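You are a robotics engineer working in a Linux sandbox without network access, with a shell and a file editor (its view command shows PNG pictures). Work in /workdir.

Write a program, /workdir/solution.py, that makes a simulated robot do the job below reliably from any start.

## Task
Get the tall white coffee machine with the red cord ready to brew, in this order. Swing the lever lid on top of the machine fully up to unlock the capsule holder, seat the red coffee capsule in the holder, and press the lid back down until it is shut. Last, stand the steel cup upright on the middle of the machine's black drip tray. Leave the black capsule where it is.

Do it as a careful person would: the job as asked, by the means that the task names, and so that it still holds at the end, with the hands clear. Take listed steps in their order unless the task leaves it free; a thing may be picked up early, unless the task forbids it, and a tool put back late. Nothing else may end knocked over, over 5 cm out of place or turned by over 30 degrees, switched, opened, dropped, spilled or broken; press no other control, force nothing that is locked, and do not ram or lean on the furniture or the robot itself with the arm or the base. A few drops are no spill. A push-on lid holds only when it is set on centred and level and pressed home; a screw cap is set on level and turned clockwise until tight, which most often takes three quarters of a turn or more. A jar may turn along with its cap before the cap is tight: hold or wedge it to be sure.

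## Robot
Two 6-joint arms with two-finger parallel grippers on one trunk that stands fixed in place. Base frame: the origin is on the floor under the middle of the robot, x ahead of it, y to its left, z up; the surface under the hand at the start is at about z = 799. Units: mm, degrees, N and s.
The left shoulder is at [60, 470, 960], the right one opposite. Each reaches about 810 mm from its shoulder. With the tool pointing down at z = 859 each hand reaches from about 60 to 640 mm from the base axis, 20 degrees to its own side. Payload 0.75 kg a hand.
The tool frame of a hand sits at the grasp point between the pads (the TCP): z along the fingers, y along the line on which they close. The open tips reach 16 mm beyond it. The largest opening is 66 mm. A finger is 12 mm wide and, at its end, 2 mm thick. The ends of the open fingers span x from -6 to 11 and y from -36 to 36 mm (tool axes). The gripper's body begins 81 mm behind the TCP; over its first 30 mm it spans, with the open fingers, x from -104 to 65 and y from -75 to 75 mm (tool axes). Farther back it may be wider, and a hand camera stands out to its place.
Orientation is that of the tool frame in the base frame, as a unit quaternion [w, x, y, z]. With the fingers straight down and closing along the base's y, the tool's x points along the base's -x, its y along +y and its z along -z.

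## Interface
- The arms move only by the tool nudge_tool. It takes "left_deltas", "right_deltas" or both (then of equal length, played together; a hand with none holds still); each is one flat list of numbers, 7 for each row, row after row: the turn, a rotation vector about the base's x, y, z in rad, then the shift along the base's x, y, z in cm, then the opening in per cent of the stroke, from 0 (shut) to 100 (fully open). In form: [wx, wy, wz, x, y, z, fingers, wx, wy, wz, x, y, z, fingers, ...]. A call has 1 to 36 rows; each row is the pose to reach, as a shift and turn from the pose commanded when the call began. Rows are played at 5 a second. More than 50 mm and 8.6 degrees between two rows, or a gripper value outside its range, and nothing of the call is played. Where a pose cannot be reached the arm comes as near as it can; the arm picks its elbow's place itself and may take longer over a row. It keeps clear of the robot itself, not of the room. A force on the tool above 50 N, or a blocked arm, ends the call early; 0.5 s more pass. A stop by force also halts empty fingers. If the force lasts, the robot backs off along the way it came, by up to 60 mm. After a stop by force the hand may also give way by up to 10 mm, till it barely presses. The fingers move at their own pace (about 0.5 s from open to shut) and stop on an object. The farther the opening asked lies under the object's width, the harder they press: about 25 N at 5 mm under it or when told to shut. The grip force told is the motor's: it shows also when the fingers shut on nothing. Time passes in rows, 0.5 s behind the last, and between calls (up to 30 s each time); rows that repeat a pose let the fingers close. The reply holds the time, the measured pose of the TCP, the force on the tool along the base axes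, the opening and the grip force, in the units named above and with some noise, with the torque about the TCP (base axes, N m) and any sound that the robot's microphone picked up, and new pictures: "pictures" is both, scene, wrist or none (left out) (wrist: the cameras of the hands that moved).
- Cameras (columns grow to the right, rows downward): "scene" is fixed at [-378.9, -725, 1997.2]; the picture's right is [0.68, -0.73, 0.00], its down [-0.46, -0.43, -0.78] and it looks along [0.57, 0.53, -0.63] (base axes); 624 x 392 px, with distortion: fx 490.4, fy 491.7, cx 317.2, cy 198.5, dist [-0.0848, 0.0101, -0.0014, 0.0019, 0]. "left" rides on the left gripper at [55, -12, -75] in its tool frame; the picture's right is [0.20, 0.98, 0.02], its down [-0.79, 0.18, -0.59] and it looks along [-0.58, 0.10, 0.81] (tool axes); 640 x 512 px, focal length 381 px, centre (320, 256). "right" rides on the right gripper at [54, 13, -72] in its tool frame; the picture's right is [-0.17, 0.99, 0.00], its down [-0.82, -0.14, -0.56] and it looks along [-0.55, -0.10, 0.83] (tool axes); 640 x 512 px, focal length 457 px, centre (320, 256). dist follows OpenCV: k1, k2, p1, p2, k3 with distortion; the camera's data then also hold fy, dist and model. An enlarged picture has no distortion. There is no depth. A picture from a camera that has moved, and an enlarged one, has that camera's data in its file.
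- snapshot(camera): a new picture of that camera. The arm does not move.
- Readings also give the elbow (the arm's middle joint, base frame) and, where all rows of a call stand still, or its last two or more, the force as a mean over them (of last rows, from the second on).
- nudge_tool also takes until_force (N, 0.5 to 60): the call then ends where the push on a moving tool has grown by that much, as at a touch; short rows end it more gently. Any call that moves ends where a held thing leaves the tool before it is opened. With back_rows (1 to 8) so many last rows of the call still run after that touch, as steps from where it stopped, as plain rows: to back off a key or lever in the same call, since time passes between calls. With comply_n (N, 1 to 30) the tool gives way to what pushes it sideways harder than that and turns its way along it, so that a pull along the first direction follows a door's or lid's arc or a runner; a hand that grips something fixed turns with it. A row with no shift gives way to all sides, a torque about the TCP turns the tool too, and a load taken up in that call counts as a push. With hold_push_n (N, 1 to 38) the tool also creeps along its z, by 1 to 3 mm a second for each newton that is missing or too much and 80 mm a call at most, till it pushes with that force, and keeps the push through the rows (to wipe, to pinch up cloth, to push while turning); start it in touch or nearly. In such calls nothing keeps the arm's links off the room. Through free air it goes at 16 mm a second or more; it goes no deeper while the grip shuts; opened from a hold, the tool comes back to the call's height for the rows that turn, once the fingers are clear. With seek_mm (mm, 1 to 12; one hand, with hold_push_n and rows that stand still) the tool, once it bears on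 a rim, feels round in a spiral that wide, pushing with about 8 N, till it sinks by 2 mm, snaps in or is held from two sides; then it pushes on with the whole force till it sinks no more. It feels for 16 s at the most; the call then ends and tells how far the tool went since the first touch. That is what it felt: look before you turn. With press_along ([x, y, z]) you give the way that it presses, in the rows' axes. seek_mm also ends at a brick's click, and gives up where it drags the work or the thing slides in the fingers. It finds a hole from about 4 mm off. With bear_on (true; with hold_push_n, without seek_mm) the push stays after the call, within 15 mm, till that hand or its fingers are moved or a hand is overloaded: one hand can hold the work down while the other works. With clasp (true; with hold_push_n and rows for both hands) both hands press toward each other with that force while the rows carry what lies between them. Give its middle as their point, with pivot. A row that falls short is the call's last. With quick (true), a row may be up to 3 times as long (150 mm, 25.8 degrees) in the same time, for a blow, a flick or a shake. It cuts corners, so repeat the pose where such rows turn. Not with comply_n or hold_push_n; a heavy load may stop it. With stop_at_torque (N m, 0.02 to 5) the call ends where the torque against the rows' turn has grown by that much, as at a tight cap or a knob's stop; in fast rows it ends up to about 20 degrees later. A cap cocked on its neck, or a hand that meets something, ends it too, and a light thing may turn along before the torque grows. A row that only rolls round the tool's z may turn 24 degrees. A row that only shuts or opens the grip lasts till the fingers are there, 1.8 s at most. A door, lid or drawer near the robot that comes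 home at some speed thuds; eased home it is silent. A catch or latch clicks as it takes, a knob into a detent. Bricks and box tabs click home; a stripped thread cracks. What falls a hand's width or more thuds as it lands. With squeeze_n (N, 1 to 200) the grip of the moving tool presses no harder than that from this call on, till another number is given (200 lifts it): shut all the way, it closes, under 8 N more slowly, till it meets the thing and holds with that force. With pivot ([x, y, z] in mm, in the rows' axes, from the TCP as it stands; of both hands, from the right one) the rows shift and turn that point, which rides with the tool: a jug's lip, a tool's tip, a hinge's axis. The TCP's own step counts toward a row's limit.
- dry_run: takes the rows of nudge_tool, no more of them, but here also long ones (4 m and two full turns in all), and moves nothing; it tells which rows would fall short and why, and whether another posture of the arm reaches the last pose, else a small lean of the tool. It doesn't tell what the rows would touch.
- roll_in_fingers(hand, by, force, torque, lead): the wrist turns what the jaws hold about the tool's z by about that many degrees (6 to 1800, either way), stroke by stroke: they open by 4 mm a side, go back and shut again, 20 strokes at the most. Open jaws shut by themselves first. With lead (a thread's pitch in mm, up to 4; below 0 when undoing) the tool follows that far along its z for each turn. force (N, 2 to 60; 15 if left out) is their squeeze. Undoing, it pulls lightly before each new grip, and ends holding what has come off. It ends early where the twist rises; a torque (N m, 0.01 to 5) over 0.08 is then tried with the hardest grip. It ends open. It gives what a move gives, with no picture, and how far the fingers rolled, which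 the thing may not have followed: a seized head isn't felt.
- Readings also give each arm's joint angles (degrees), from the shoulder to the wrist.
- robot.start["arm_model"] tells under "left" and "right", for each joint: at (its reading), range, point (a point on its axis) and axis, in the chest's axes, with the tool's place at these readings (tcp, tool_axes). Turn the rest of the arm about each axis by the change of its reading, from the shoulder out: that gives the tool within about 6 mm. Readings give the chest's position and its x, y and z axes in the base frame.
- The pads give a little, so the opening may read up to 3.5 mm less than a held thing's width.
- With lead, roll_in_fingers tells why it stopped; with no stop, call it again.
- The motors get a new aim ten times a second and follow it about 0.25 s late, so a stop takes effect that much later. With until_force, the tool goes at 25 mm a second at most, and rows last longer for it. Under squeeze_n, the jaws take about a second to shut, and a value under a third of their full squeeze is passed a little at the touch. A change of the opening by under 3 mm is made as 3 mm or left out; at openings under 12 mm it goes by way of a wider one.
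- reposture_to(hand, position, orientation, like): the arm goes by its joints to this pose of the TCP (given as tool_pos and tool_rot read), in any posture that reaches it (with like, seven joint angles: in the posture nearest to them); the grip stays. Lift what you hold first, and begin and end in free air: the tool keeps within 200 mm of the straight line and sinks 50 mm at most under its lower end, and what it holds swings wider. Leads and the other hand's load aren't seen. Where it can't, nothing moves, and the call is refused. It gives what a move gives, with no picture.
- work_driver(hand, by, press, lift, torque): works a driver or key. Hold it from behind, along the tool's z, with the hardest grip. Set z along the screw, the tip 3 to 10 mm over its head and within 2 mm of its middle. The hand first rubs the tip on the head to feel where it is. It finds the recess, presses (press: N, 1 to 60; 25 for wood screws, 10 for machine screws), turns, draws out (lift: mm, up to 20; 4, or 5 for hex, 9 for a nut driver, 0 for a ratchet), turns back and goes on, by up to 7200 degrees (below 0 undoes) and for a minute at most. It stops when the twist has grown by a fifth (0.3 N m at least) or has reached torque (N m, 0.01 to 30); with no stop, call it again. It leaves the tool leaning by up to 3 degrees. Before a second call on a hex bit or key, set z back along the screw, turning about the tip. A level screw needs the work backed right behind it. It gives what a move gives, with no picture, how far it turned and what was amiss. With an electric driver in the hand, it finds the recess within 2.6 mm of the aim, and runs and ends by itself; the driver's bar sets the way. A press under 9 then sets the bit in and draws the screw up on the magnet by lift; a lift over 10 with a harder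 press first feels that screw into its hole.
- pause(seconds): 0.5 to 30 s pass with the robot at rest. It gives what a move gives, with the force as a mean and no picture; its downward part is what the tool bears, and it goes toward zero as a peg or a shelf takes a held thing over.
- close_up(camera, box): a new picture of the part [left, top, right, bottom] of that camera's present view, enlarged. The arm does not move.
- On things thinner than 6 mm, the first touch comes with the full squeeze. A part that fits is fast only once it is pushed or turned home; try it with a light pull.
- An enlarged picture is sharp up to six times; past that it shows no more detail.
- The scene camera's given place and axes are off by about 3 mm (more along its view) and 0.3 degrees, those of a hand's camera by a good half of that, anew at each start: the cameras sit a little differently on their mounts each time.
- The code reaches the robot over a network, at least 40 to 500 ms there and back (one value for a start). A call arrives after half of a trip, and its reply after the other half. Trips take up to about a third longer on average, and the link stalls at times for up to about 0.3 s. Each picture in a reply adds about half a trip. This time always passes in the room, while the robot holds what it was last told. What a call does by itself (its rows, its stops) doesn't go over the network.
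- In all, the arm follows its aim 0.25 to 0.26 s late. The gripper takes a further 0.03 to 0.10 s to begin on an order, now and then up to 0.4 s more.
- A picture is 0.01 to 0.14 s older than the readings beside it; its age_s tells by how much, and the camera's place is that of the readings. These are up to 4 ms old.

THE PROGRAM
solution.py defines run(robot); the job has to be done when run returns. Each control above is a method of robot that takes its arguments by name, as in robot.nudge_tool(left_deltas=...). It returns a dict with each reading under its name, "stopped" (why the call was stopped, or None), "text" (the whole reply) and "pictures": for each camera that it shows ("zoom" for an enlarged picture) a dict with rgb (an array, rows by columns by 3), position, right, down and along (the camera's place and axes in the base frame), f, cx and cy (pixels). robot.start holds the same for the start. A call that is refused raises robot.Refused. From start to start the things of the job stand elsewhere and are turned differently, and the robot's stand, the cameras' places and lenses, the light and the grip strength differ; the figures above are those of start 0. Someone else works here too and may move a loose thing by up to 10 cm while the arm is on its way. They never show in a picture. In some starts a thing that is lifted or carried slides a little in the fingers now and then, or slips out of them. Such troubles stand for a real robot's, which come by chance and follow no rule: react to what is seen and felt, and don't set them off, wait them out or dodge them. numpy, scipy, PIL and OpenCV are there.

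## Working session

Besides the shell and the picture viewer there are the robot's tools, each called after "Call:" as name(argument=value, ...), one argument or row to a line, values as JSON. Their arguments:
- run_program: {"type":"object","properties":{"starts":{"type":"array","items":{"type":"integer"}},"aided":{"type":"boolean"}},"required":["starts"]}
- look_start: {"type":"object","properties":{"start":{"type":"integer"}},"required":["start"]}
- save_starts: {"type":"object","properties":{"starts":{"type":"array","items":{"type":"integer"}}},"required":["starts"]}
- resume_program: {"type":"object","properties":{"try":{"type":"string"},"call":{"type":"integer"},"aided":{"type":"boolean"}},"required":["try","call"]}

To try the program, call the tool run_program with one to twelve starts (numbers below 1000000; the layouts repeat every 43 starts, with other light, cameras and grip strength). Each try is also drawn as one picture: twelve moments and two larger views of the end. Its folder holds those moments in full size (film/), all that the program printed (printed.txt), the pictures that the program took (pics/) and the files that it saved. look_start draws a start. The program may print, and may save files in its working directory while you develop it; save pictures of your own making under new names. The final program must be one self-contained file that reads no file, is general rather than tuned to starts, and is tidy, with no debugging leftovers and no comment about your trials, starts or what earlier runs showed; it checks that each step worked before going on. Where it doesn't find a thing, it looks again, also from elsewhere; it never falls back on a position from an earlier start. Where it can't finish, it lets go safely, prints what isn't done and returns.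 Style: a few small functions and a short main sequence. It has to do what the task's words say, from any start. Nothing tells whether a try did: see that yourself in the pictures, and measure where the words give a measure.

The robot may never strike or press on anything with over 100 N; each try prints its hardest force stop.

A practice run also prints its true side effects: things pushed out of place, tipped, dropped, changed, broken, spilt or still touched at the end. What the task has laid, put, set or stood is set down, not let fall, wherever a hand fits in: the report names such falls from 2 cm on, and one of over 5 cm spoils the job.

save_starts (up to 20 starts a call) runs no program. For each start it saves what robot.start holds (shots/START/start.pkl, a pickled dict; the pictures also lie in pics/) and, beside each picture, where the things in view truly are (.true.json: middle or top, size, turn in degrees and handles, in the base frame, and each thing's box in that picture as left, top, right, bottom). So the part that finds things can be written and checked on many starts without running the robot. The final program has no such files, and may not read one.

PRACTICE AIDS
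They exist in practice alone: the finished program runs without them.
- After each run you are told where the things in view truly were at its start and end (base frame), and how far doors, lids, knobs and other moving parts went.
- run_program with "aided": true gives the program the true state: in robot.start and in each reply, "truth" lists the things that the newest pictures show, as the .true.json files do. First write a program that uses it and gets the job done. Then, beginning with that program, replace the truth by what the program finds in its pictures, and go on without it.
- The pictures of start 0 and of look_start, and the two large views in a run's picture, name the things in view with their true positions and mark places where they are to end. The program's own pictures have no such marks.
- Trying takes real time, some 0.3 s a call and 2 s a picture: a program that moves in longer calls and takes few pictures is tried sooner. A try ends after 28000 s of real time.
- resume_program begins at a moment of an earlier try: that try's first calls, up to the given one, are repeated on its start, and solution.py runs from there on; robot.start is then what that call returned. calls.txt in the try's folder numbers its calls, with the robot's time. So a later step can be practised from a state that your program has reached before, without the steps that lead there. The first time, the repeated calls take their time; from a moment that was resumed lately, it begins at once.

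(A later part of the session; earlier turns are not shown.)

View /workdir/dev/m1.png

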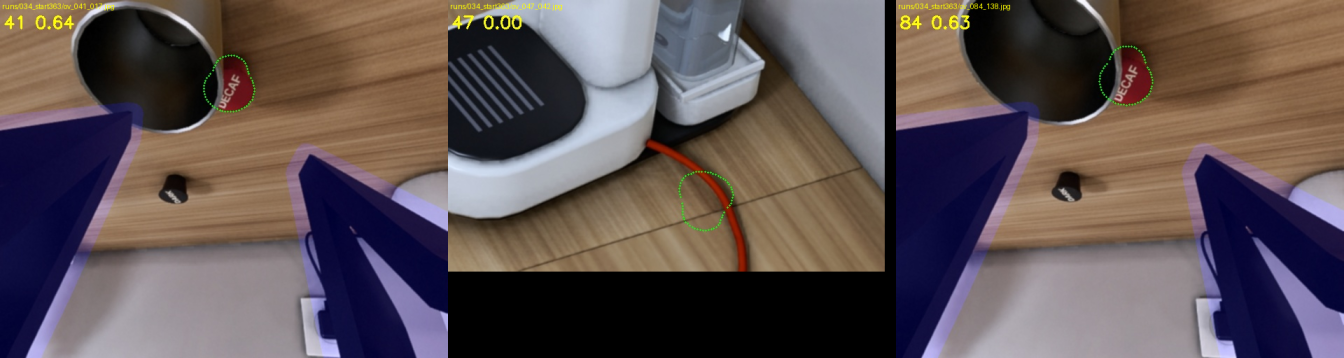

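```bash
cd /workdir && wc -l src/*.py && cat src/1_base.py src/2_arm.py
```

```text
  121 src/1_base.py
  215 src/2_arm.py
  251 src/3_vision.py
  269 src/4_things.py
  472 src/5_job.py
   49 src/6_main.py
 1377 total
"""Gets the capsule coffee machine ready: lid up, red capsule in, lid down, cup on the tray.

Units are mm and degrees, poses are 4x4 matrices. The scene camera finds things roughly; a hand's
camera then measures them from close by, which cancels the error in that arm's readings.
"""
from contextlib import suppress
from copy import copy
from itertools import product

import cv2
import numpy as np
from scipy.ndimage import map_coordinates
from scipy.optimize import least_squares
from scipy.spatial.transform import Rotation

X, Y, Z = np.eye(3)


class Trouble(Exception):
    """A step did not work out; it may be tried again."""


# ---------------------------------------------------------------- geometry

def shift(*offset):
    pose = np.eye(4)
    pose[:3, 3] = np.hstack(offset)
    return pose


def turn(axis, angle=1):
    pose = np.eye(4)
    pose[:3, :3] = cv2.Rodrigues(np.radians(angle * np.asarray(axis, float)))[0]
    return pose


def about(pivot, motion):
    return shift(pivot) @ motion @ shift(-pivot)


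def apply(pose, points):
    return np.asarray(points) @ pose[:3, :3].T + pose[:3, 3]


def rotation_between(start, end):
    return Rotation.from_matrix(end[:3, :3] @ start[:3, :3].T).as_rotvec(degrees=True)


def blend(start, end, part):
    """The pose that lies this part of the way from start to end."""
    swing = about(start[:3, 3], turn(rotation_between(start, end), part))
    return shift(part * (end - start)[:3, 3]) @ swing @ start


def distance(a, b):
    return np.linalg.norm((a - b)[:3, 3])


def heading_of(vector):
    return np.degrees(np.arctan2(vector[1], vector[0]))


def tilt_of(pose):
    return np.degrees(np.arccos(np.clip(pose[2, 2], -1, 1)))


def tool(point, heading, pitch):
    """A hand pose whose fingers point along heading, pitch degrees below level."""
    return shift(point) @ turn(Z, heading) @ turn(Y, 90 + pitch)


def slab(centre, half, radius=0.0, axis=2, steps=4):
    """Corner points of a box whose edges along one axis are rounded."""
    i, j = [k for k in range(3) if k != axis]
    points = []
    for a, b, c in product((-1, 1), repeat=3):
        for angle in np.linspace(0, np.pi / 2, steps + 1 if radius else 1):
            point = np.zeros(3)
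            point[i] = a * (half[i] - radius + radius * np.cos(angle))
            point[j] = b * (half[j] - radius + radius * np.sin(angle))
            point[axis] = c * half[axis]
            points.append(point)
    return np.unique(np.round(points, 3), axis=0) + centre


def ring(radius, height, count=32):
    angles = np.linspace(0, 2 * np.pi, count, endpoint=False)
    return np.c_[radius * np.cos(angles), radius * np.sin(angles), np.full(count, height)]


# ---------------------------------------------------------------- shapes
# The machine's frame: origin on the counter under its middle, x towards its back, z up.
# A part is (corners of a convex solid, +1 if darker than its surroundings, the way it faces).

TRAY = np.array([-77.0, 0, 67])
HOLDER = np.array([-50.0, 0, 305])
SEAT = HOLDER + 27 * Z
HOLDER_RIM = 318
HINGE = np.array([25.0, 0, 335])
LID_SHUT, LID_OPEN = 1.7, 100
HEAD = np.r_[slab((-32, 0, 257), (83, 60, 32), 40), slab((-32, 0, 257), (71, 48, 48), 28)]
TAB = np.r_[slab((-110.3, 0, 346.5), (13, 17, 2.8), 2, axis=1, steps=2), slab((-90, 0, 343.7), (0, 17, 0))]
SKIRT = slab((-50, 0, 315), (38, 40, 9))
STRIPES = [(slab(TRAY + 8.88 * k * X, (2, 35.6, 0)), -1, Z) for k in range(-3, 4)]
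BODY_PARTS = [(np.r_[slab((-76, -0.8, 65.4), (63, 65.2, 1.6), 48), slab((-76, 33, 65.4), (63, 31.4, 1.6), 31)], 1, Z),
              (slab((-116.3, 0, 272), (0, 17.7, 6.1)), 1, -X),
              (slab((-13.5, 60.5, 257), (30, 1, 36.3), 17, axis=1), 1, Y),
              (slab((-13.5, -60.5, 257), (30, 1, 36.3), 17, axis=1), 1, -Y)]
TAB_PARTS = [(TAB, 1, None)]
SHUT_PARTS = BODY_PARTS + TAB_PARTS
OPEN_PARTS = BODY_PARTS + [(slab(HOLDER + 6.3 * Z, (29.3, 29.3, 6.3), 1.5, steps=1), 1, None),
                           (slab((27.8, 0, 313.5), (11, 29, 8.5), 1.5, steps=1), 1, None)]

# The capsule's frame: origin in the middle of its flange. The cup's: in the middle of its rim.
CAPSULE_PARTS = [(np.r_[ring(19.5, -1), ring(19.5, 1)], 1, None),
                 (np.r_[ring(14, -25.8), ring(17.4, -1)], 1, None)]

# The finger on the tool's +y side, shut.
FINGER = np.array([(x, y, z) for xs, ys, z in [((-1, 9.5), (0, 2), 16), ((-21, 19), (5, 22), -35),
                                               ((-27, 28), (7, 26), -52), ((-20, 20), (8, 27), -62)]
                   for x in xs for y in ys])


# ---------------------------------------------------------------- the arms

UPPER_ARM, FOREARM, HAND, ELBOW_KINK, STROKE = 305.85, 300.0, 199.7, 11.23, 66.0
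JOINT_RANGE = np.array([(-165, -95, 26, -150, 14, -160), (165, 68, 172, 150, 121, 160)])
ERROR_AT_FIRST = np.array([2, 1, 1, 2.5, 2, 2, 15, 15, 10])
ERROR_DRIFT = np.array([0.05, 0.05, 0.1, 0.2, 0.3, 0.2, 2, 2, 2])


def strain(joints):
    """The degrees by which the arm's weight bends each joint, and by which friction holds it back."""
    wrist = turn(Y, joints[1] + joints[2]) @ turn(Z, joints[3])
    hand = (wrist @ turn(Y, joints[4]))[:3, 2]
    elbow = wrist[0, 2] + 0.22 * hand[0]
    shoulder = np.sin(np.radians(joints[1] + ELBOW_KINK)) + 0.78 * elbow
    _, bend, twist = np.cross(Z, hand) @ wrist[:3, :3]
    return (np.array([0, 1.02 * shoulder, 0.35 * elbow, 0.5 * twist, 0.22 * bend, 0]),
            np.array([0.15, 0.43 + 0.57 * abs(shoulder), 0.5, 0.16, 0.22, 0.18]))


def eased(rows):
    """The parts of a way that are done after each of a few more than so many rows."""
    speeds = np.convolve(np.ones(1 + int(rows)), (1, 3, 3, 1) if rows > 2 else (1,))
    return np.cumsum(speeds) / speeds.sum()


class Arm:
    """One arm. Its readings lie off the truth by an error in each joint and in its base's place.

    That error is learned from what the hand's camera sees, and all poses here allow for it.
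    """

    def __init__(self, robot, side):
        self.robot, self.side = robot, side
        self.sign = 1 if side == 'right' else -1
        self.shoulder = np.add(robot.start['arm_model'][side]['point'][1], robot.start['chest position'])
        self.error, self.variance = np.zeros(9), np.diag(ERROR_AT_FIRST ** 2)
        self.opening = STROKE
        self.held, self.held_at = None, None
        self.drag, self.trim, self.adrift = np.zeros(6), np.zeros(6), 0
        self.read(robot.start)
        self.goal = self.joints
        self.command = self.forward(self.joints - strain(self.joints)[0] / 2)
        picture = robot.start['pictures'][side]
        self.eye = apply(np.linalg.inv(self.reading), picture['position'])
        self.sight = np.asarray(picture['along']) @ self.reading[:3, :3]

    def read(self, reply):
        w, x, y, z = reply[self.side + '_tool_rot']
        self.reading = shift(reply[self.side + '_tool_pos'])
        self.reading[:3, :3] = Rotation.from_quat([x, y, z, w]).as_matrix()
        self.joints = self.inverse(self.reading)
        self.gap, self.heard = reply[self.side + '_finger_gap'], reply.get('heard') or ''

    def forward(self, joints):
        upper = shift(self.shoulder) @ turn(Z, joints[0]) @ turn(Y, joints[1] + ELBOW_KINK)
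        fore = upper @ shift(UPPER_ARM * Z) @ turn(Y, joints[2] - ELBOW_KINK) @ shift(FOREARM * Z)
        return fore @ turn(Z, joints[3]) @ turn(Y, joints[4]) @ turn(Z, joints[5]) @ shift(HAND * Z)

    def inverse(self, reading):
        wrist = apply(reading, -HAND * Z) - self.shoulder
        span = np.linalg.norm(wrist)
        lean, at_shoulder, at_wrist = np.degrees(np.arccos(np.clip(
            [wrist[2] / span, (UPPER_ARM ** 2 + span ** 2 - FOREARM ** 2) / (2 * UPPER_ARM * span),
             (FOREARM ** 2 + span ** 2 - UPPER_ARM ** 2) / (2 * FOREARM * span)], -1, 1)))
        hand = turn(Y, -lean - at_wrist) @ turn(Z, -heading_of(wrist)) @ reading
        return np.array([heading_of(wrist), lean - at_shoulder - ELBOW_KINK, at_shoulder + at_wrist + ELBOW_KINK,
                         heading_of(hand[:, 2]), tilt_of(hand), heading_of((-hand[2, 0], hand[2, 1]))])

    def at(self, joints, change=0):
        """Where the hand truly is at these joint readings."""
        error = self.error + change
        return shift(error[6:]) @ self.forward(joints + error[:6])

    @property
    def pose(self):
        return self.at(self.joints)

    @property
    def load(self):
        return [apply(self.held_at, self.held.body())] if self.held else []

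    def correct(self, motion, point, doubt):
        """Learns that what the camera saw round a point truly lies off by this motion (a Kalman filter).

        Doubt is how uncertain its three shifts and three turns are. Gives the motion that was adopted.
        """
        def effect(of):
            return np.r_[apply(of, point) - point, rotation_between(np.eye(4), of)]

        undo = np.linalg.inv(self.pose)
        slopes = np.transpose([100 * effect(self.at(self.joints, step / 100) @ undo) for step in np.eye(9)])
        variance = self.variance + np.diag(ERROR_DRIFT ** 2)
        gain = variance @ slopes.T @ np.linalg.inv(slopes @ variance @ slopes.T + np.diag(np.square(doubt)))
        self.error, self.variance = self.error + gain @ effect(motion), variance - gain @ slopes @ variance
        note('  correct', self.side[0], effect(motion), '->', self.error)  #D
        return self.pose @ undo

    def solve(self, pose):
        return self.inverse(shift(-self.error[6:]) @ pose) - self.error[:6]

    def ease(self, pose):
        """By how many degrees the joints stay inside their range at this pose."""
        joints = self.solve(pose)
        return min((joints - JOINT_RANGE[0]).min(), (JOINT_RANGE[1] - joints).min())

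    def drawn_in(self, joints, shoulder, rise):
        """These joints with the upper arm swung back to that angle and the hand raised."""
        back = max(0, min(joints[1] - shoulder, JOINT_RANGE[1, 2] - joints[2]))
        drawn = self.forward(joints + back * np.array([0, -1, 1, 0, 0, 0]))
        return self.inverse(shift(rise * Z) @ drawn).clip(*JOINT_RANGE)

    def bearing(self, point):
        return heading_of(point - self.shoulder)

    def play(self, commands, **options):
        """Sends commanded poses to the robot."""
        for first in range(0, len(commands), 36):
            batch = commands[first:first + 36]
            rows = [np.r_[np.radians(rotation_between(self.command, pose)), (pose - self.command)[:3, 3] / 10,
                          100 * self.opening / STROKE] for pose in batch]
            reply = self.robot.nudge_tool(**{self.side + '_deltas': np.ravel(rows).tolist()}, **options)
            self.read(reply)
            self.command = batch[-1]
            if reply['stopped']:
                self.goal, self.command, self.drag, self.adrift = self.joints, self.reading, np.zeros(6), 3
                raise Trouble(f"the {self.side} arm was stopped: {reply['stopped']}")

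    def follow(self, path, touching=False):
        """Moves along a path of joint angles, aiming ahead of each joint by its friction."""
        commands = [self.command]
        for joints in path:
            droop, friction = strain(joints)
            self.drag = np.clip(self.drag + (joints - self.goal) / 0.12, -1, 1)
            self.trim = self.trim * np.exp(-np.abs(joints - self.goal) / 15)
            self.goal = joints
            start, end = commands[-1], self.forward(joints + self.drag * (friction + self.trim) - droop)
            rows = 1 + int(max(distance(start, end) / 48, np.linalg.norm(rotation_between(start, end)) / 8.3))
            commands += [blend(start, end, (k + 1) / rows) for k in range(rows)]
        self.play(commands[1:])
        note('  mv', self.side[0], len(commands) - 1, self.pose[:3, 3], 'e', (self.reading - self.forward(self.goal))[:3, 3], 'q', self.joints.round().astype(int), 'F', np.array(DEV['calls'][-1][2][self.side + '_contact_force']).round().astype(int), self.gap)  #D
        if touching:
            return
        if self.adrift:  # after a stop, only the next moves tell which pose the robot counts its rows from
            self.command = self.reading @ np.linalg.inv(self.forward(self.goal)) @ self.command
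            self.adrift -= 1
        else:
            self.trim = np.clip(self.trim + 0.7 * self.drag * (self.goal - self.joints), -friction / 2, 0.4)
        self.goal = self.joints

    def line(self, *poses, speed=60, touching=False):
        """Moves the hand straight through these poses, at speed mm a second, easing in and out."""
        stops = [self.at(self.goal), *poses]
        rows = np.cumsum([0] + [max(distance(a, b) * 5 / speed, np.linalg.norm(rotation_between(a, b)) / 4, 0.01)
                                for a, b in zip(stops, poses)])
        path = []
        for part in np.interp(rows[-1] * eased(rows[-1]), rows, range(len(stops))):
            leg = min(int(part), len(poses) - 1)
            path.append(self.solve(blend(stops[leg], stops[leg + 1], part - leg)))
        return self.follow(path, touching)

    def settle(self, pose, speed=60, within=1.5):
        """Moves straight to a pose through free air, and makes up for what the arm falls short."""
        for _ in range(3):
            self.line(pose, speed=speed)
            if distance(pose, self.pose) < within:
                break

    def swing(self, joints):
        """Moves smoothly to these joint angles."""
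        start, pace = self.goal, 4 if self.held else 7
        rows = np.max(np.abs(joints - start) * (1.5, 1.2, 1, 0.6, 1, 0.6)) / pace
        self.follow([start + (joints - start) * part for part in eased(rows)])

    def relax(self):
        """Stays where it is and stops pressing on what it touches."""
        self.goal, self.drag = self.joints, np.zeros(6)
        self.follow([self.joints])

    def lower(self, pose, doubt):
        """Lowers the hand till its load is borne, which is within doubt of this pose."""
        self.line(shift(doubt * Z) @ pose, speed=40)
        lags = [self.pose[2, 3] - pose[2, 3] - doubt]
        for height in np.arange(doubt - 2.5, -doubt - 7, -2.5):
            self.line(shift(height * Z) @ pose, touching=True)
            lags.append(self.pose[2, 3] - pose[2, 3] - height)
            if lags[-1] > max(min(lags), -1) + 3.5:
                break
        self.relax()
        note('PUT', self.pose[2, 3] - pose[2, 3], np.array(lags))  #D

    def fingers(self, opening, squeeze=200):
        self.opening = opening
        self.play([self.command] * 3, squeeze_n=squeeze)
        note('  fingers', opening, self.gap)  #D

    def finger_solids(self, gap):
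        return [(FINGER + gap / 2 * Y) * (1, side, 1) for side in (1, -1)]

    def vantage(self, target, heading, dip, span):
        """The hand pose at which its camera looks down by dip at the target, span mm away."""
        pose = tool(target, heading, dip + np.degrees(np.arctan2(-self.sight[0], self.sight[2])))
        return pose @ shift(-self.eye - span * self.sight)

    def carrying(self, place, heading):
        """The hand pose with this heading at which the held thing is upright at that place."""
        grip = np.linalg.inv(self.held_at)
        return shift(place) @ turn(Z, heading + 90 - heading_of(grip[:, 1])) @ grip

    def look(self):
        self.read(self.robot.pause(seconds=0.5))
        view = View(self.robot.snapshot(camera=self.side)['pictures'][self.side])
        fingers = [apply(self.pose, solid) for solid in self.finger_solids(self.gap)]
        return view.moved(self.pose @ np.linalg.inv(self.reading)).behind(*fingers)
```

```bash
cd /workdir && cat src/4_things.py
```

```text
class Capsule:
    """The red capsule: how it is recognised and held."""
    name = 'red capsule'
    radius, height, height_doubt = 19.5, 27.0, 2
    parts = CAPSULE_PARTS
    opening, squeeze, held_gaps, shows_in_hand = STROKE, 15, (24, 44), True
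    pitches = (72, 45, 58)  # the hand's pitch, best first; the last fits into the machine

    def __init__(self):
        self.pose = None

    def candidates(self, view, machine):
        return [shift(place + 9 * Z) for place in red_spots(view, counter_grid(machine, 18), 3)]

    def shading(self, view):
        """A picture in which it shows dark, and a mask of what has its colour."""
        return view.channel((-0.8, 1, 0)), (view.channel((-0.5, 1, 0)) < -4) & (view.rgb[..., 0] > 40)

    def measure(self, view, guess, tilt):
        """Its pose in this picture near the guess, or None. It may seem to lean by about tilt."""
        (image, mask), middle = self.shading(view), apply(guess, -9 * Z)
        scale = view.focal[0] / view.depth(middle)
        places = [view.eye + view.ray(pixel) * view.depth(middle)
                  for pixel, area in patches(mask) if 400 < area / scale ** 2 < 2600]
        if not places:
            return None
        centred = shift(min(places - middle, key=np.linalg.norm)) @ guess
        starts = [about(apply(pose, -9 * Z), turn(view.axes[0], lean)) @ pose
                  for lean in (0, -2 * tilt, 2 * tilt) for pose in (centred, guess)]
        reaches = tuple(max(3, round(scale * mm)) for mm in (5, 3.5, 2, 1, 0.7))
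        spread = (7, 7, 7, tilt, tilt, 0.1)
        pose, share = best_match((fit(view, image, start, self.parts, spread, reaches) for start in starts), 0.9)
        return pose if share > 0.75 else None

    def grips(self, pitch):
        """Hand poses in its own frame that hold it across the flange."""
        return [tool(np.zeros(3), 0, pitch) @ shift(-2.5, 0, -2)]

    def body(self):
        return np.r_[ring(19.5, 0, 8), ring(13, -27, 8)]


class BlackCapsule(Capsule):
    """The capsule that the hands have to keep clear of."""
    name = 'black capsule'

    def candidates(self, view, machine):
        return [shift(place + 9 * Z) for place in dark_discs(view, counter_grid(machine, 18), 11, 36, 4, 0.4)]

    def shading(self, view):
        image = view.channel((0.8, 0.2, 0))
        return image, image < 0.45 * np.nanmedian(image)


class Cup:
    """The steel cup. It is too wide for the fingers, so they pinch its wall."""
    name = 'steel cup'
    opening, squeeze, held_gaps, shows_in_hand = 50, 12, (1, 22), False
    pitches = (65, 55, 36, 45)
    wall, height_doubt = 2.0, 20

    def __init__(self):
        self.pose = None
        self.radius, self.height = 34.5, 80.0

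    @property
    def parts(self):
        return [(ring(self.radius - self.wall, 0), 1, None)]

    def candidates(self, view, machine):
        places = counter_grid(machine, self.height)
        places = places[view.eye[2] - places[:, 2] > 0.4 * np.linalg.norm(view.eye - places, axis=1)]
        for solid in (HEAD, slab(TRAY, (70, 70, 0), 40)):
            places = places[~covered(view, apply(machine, solid), places)]
        return [shift(place) for place in dark_discs(view, places, 24, 46, 7, 0.05)]

    def measure(self, view, guess, tilt):
        """Its pose in this picture near the guess, or None. It may seem to lean by about tilt."""
        image = view.grey()
        scale = view.focal[0] / view.depth(guess[:3, 3])
        starts = align(view, image, guess, self.parts, min(32 * scale, 66)), guess
        spread = 3 * (view.depth(guess[:3, 3]) / 8,) + (tilt, tilt, 0.1)
        pose, share = best_match((fit(view, image, start, self.parts, spread, (10, 8, 5, 3)) for start in starts), 0.9)
        return pose if share > 0.65 else None

    def grips(self, pitch):
        """Hand poses in its own frame that pinch the wall to the left or to the right."""
        chord = 22 / np.tan(np.radians(pitch - 15)) + 8
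        inner = self.radius - self.wall
        across = (np.sqrt(max(inner ** 2 - chord ** 2 / 4, 200)) + self.radius) / 2
        return [tool((chord / 2 - 8, side * across, -22), 0, pitch) @ shift(-9.5, 0, -16) for side in (1, -1)]

    def body(self):
        return np.concatenate([ring(self.radius, -self.height * k / 2, 12) for k in range(3)])


# ---------------------------------------------------------------- the workplace

# What the hands keep clear of, in the machine's frame: (middle, half sizes, corner radius).
MACHINE_BLOCKS = [((0, 0, 33), (145, 75, 33), 45), ((75, 0, 130), (85, 50, 130), 15),
                  ((-32, 0, 257), (84, 62, 48), 40), ((-117, 0, 243), (4, 28, 9), 0),
                  ((-78, 0, 204), (8, 8, 10), 8), ((400, 0, 500), (240, 2000, 1000), 0)]
LID_BLOCK = ((-45, 0, 331), (80, 50, 26), 30)
ROBOT_STAND = ((0, 0, 425), (195, 610, 425), 0)
# Points on the gripper's rail, its two cameras and the wrist, in the tool frame.
HAND_BODY = np.array(list(product((-22, 22), (-75, -38, 0, 38, 75), (-76, -106)))
                     + list(product((45, 66), (-22, 22), (-68, -86)))
                     + [(x, y, z) for x, z in ((-103, -92), (-82, -102), (-62, -112), (-110, -122))
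                        for y in (-21, 0, 21)]
                     + list(product((-35, 40), (-35, 35), (-140, -200, -240))))
# Ways round obstacles, shortest first: (the upper arm's angle at most, rise of the hand).
DETOURS = [(90, 0), (90, 30), (90, 65), (20, 0), (90, 110), (0, 0), (-20, 0), (-20, 110), (-40, 0), (-60, 0)]


def block_distance(points, middle, half, radius):
    beyond = np.abs(points - middle) - half
    flat = beyond[:, :2] + radius
    sides = np.c_[np.linalg.norm(flat.clip(0), axis=1) + flat.max(1).clip(None, 0) - radius, beyond[:, 2]]
    return (np.linalg.norm(sides.clip(0), axis=1) + sides.max(1).clip(None, 0)).min()


class Workplace:
    """The robot, what it knows of the machine and the loose things, and its ways among them."""

    def __init__(self, robot):
        self.robot = robot
        self.arms = self.right, self.left = Arm(robot, 'right'), Arm(robot, 'left')
        self.things = self.capsule, self.cup, self.spare = Capsule(), Cup(), BlackCapsule()
        self.machine, self.lid, self.surveyed = None, 0, False
        self.scene = View(robot.start['pictures']['scene'])

    @property
    def slant(self):
        """1 or -1: which way the right hand has to veer from its arm to face the machine."""
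        return np.copysign(1, heading_of(self.machine[:, 0]) - self.right.bearing(self.machine[:3, 3]))

    def place_machine(self, seen):
        """Takes the machine to stand upright where it was seen."""
        self.machine = shift(apply(seen, TRAY)) @ turn(Z, heading_of(seen[:, 0])) @ shift(-TRAY)
        note('  machine', self.machine[:3, 3], heading_of(seen[:, 0]))  #D

    def lid_pose(self, angle):
        return self.machine @ about(HINGE, turn(Y, angle))

    def overview(self):
        self.scene = View(self.robot.snapshot(camera='scene')['pictures']['scene'])
        return self.scene

    def close_up(self, point, half_size):
        size = np.array(self.scene.rgb.shape[1::-1])
        half = np.clip(half_size * self.scene.focal[0] / self.scene.depth(point), 30, 190) * size / size[1]
        middle = np.clip(self.scene.pixels(point), half, size - half)
        box = np.r_[middle - half, middle + half].astype(int).tolist()
        return View(self.robot.close_up(camera='scene', box=box)['pictures']['zoom'])

    def room(self, points, but=None):
        """How far these points are from the nearest obstacle, leaving out the counter and one thing."""
        gaps = [block_distance(points, *ROBOT_STAND)]
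        gaps += [block_distance(points, arm.shoulder - 50 * Z, (75, 75, 90), 75) for arm in self.arms]
        for thing in self.things:
            if thing is not but and thing.pose is not None:
                half = (thing.radius, thing.radius, thing.height / 2)
                gaps.append(block_distance(apply(np.linalg.inv(thing.pose), points), -half[2] * Z, half, half[0]))
        if self.machine is not None:
            local = apply(np.linalg.inv(self.machine), points)
            gaps += [block_distance(local, *block) for block in MACHINE_BLOCKS]
            gaps.append(block_distance(apply(np.linalg.inv(self.lid_pose(self.lid)), points), *LID_BLOCK))
        return min(gaps)

    def hand_room(self, arm, pose, gap, but=None, load=()):
        """How far the hand, with the points of its load, is from the nearest obstacle or the counter."""
        fingers = np.concatenate(arm.finger_solids(gap))
        points = apply(pose, np.vstack([HAND_BODY, fingers, (fingers + np.roll(fingers, -4, 0)) / 2, *load]))
        above = np.inf if self.machine is None else points[:, 2].min() - self.machine[2, 3]
        return min(self.room(points, but), above + 5)

    def shortfall(self, arm, route):
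        """By how much a route of joint angles comes too near to things, or takes a load off the counter."""
        poses = np.array([arm.at(at) for a, b in zip(route, route[1:]) for at in np.linspace(a, b, 14)])
        rooms = np.array([self.hand_room(arm, pose, arm.gap, arm.held, arm.load) for pose in poses])
        wanted = [min(30, *(rooms[end] - 2 + distance(pose, poses[end]) / 15 for end in (0, -1))) for pose in poses]
        lack = max(wanted - rooms)
        if arm.held:
            depths = apply(np.linalg.inv(self.machine), poses[:, :3, 3])[:, 0]
            lack = max(lack, (min(depths[0], depths[-1], -230) - depths.min()) / 10 - 1)
        return lack

    def travel(self, arm, joints):
        """Swings the arm to these joints, raising it and drawing it in as far as it takes to pass everything."""
        routes = []
        for out, back in sorted(product(range(len(DETOURS)), repeat=2), key=sum):
            stops = [arm.drawn_in(end, *DETOURS[k]) for end, k in ((arm.joints, out), (joints, back)) if k]
            routes.append([arm.joints, *stops, joints])
        route, merit = best_match(((route, -self.shortfall(arm, route)) for route in routes), 0)
        note(' travel', arm.side, [k for k, r in zip(sorted(product(range(len(DETOURS)), repeat=2), key=sum), routes) if r is route], -merit)  #D
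        for stop in route[1:]:
            if np.abs(stop - arm.joints).max() > 2:
                arm.swing(stop)

    def reach(self, arm, pose):
        if arm.ease(pose) < -8:
            raise Trouble(f'the {arm.side} hand cannot get to {pose[:3, 3].round()}')
        self.travel(arm, arm.solve(pose))

    def park(self, arm, outward=0):
        """Folds the arm back over the robot's stand, turned outward by so many degrees."""
        self.travel(arm, np.array([-arm.sign * outward, -62, 147, 0, 75, 0.0]))

    def uncover(self, point):
        """Parks each arm where it doesn't hide this point from the scene camera."""
        sight = np.linspace(point, self.scene.eye, 60)
        for arm in self.arms:
            def margin(outward):
                links = apply(shift(arm.shoulder) @ turn(Z, -arm.sign * outward),
                              [(-230, 0, 200), (-80, 0, 210), (60, 0, 220), (190, 0, 170), (130, 0, 60)])
                return min(np.linalg.norm(sight[:, None] - links, axis=2).min(), 190) - abs(outward) / 10
            self.park(arm, max((0, -35, 35, 70, 105), key=margin))

    def look_out(self, arm, bearing):
        """A picture of the counter in this direction, taken with the hand raised high."""
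        arm.opening = STROKE
        self.travel(arm, np.array([bearing, -36, 96, 0, 108, 0.0]))
        return arm.look()

    def outlooks(self):
        """Pictures to look for the machine in: the scene with the arm here and there, then from the hand."""
        for outward in (-self.right.joints[0], 105, -35, 35):
            self.park(self.right, outward)
            yield self.overview()
        for bearing in (15, -40):
            yield self.look_out(self.right, bearing)

    def find_machine(self):
        parts = BODY_PARTS if self.lid > 2 else SHUT_PARTS
        for wide in self.outlooks():
            for rough in machine_candidates(wide)[:3]:
                view, tilt = (self.close_up(apply(rough, (-45, 0, 190)), 210), 0.2) if wide is self.scene else (wide, 3)
                guesses = [rough @ about(-60 * X, turn(Z, angle)) for angle in (0, -14, 14)]
                spread = (20, 20, 8, tilt, tilt, 8)
                pose, share = best_match((fit_machine(view, guess, parts, 24, spread) for guess in guesses), 0.88)
                note('scene machine', pose[:3, 3], heading_of(pose[:, 0]), share)  #D
                if share > 0.7:
                    return self.place_machine(pose)
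        if self.machine is None:
            raise Trouble('the coffee machine was not found')

    def glimpse(self, thing, view, tilt):
        """The thing's pose on the counter as this picture of a hand's camera shows it, or None."""
        for guess in thing.candidates(view, self.machine)[:3]:
            seen = thing.measure(view, guess, tilt)
            if seen is not None and distance(seen, guess) < view.depth(guess[:3, 3]) / 7:
                return seen
        return None

    def spot(self, thing):
        """The thing's pose on the counter as the scene camera shows it now, or None."""
        view = self.overview()
        for guess in thing.candidates(view, self.machine):
            pose = thing.measure(self.close_up(guess[:3, 3], 100), guess, 0.2)
            if pose is not None:
                stretch = (guess[2, 3] - view.eye[2]) / (pose[2, 3] - view.eye[2])
                note('spot', thing.name, view.eye + stretch * (pose[:3, 3] - view.eye), 'stretch%', 100 * stretch)  #D
                if 0.85 < stretch < 1.15:
                    if thing is self.cup:
                        thing.radius = thing.wall + stretch * (thing.radius - thing.wall)
                    return shift(view.eye + stretch * (pose[:3, 3] - view.eye))
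        return None
```

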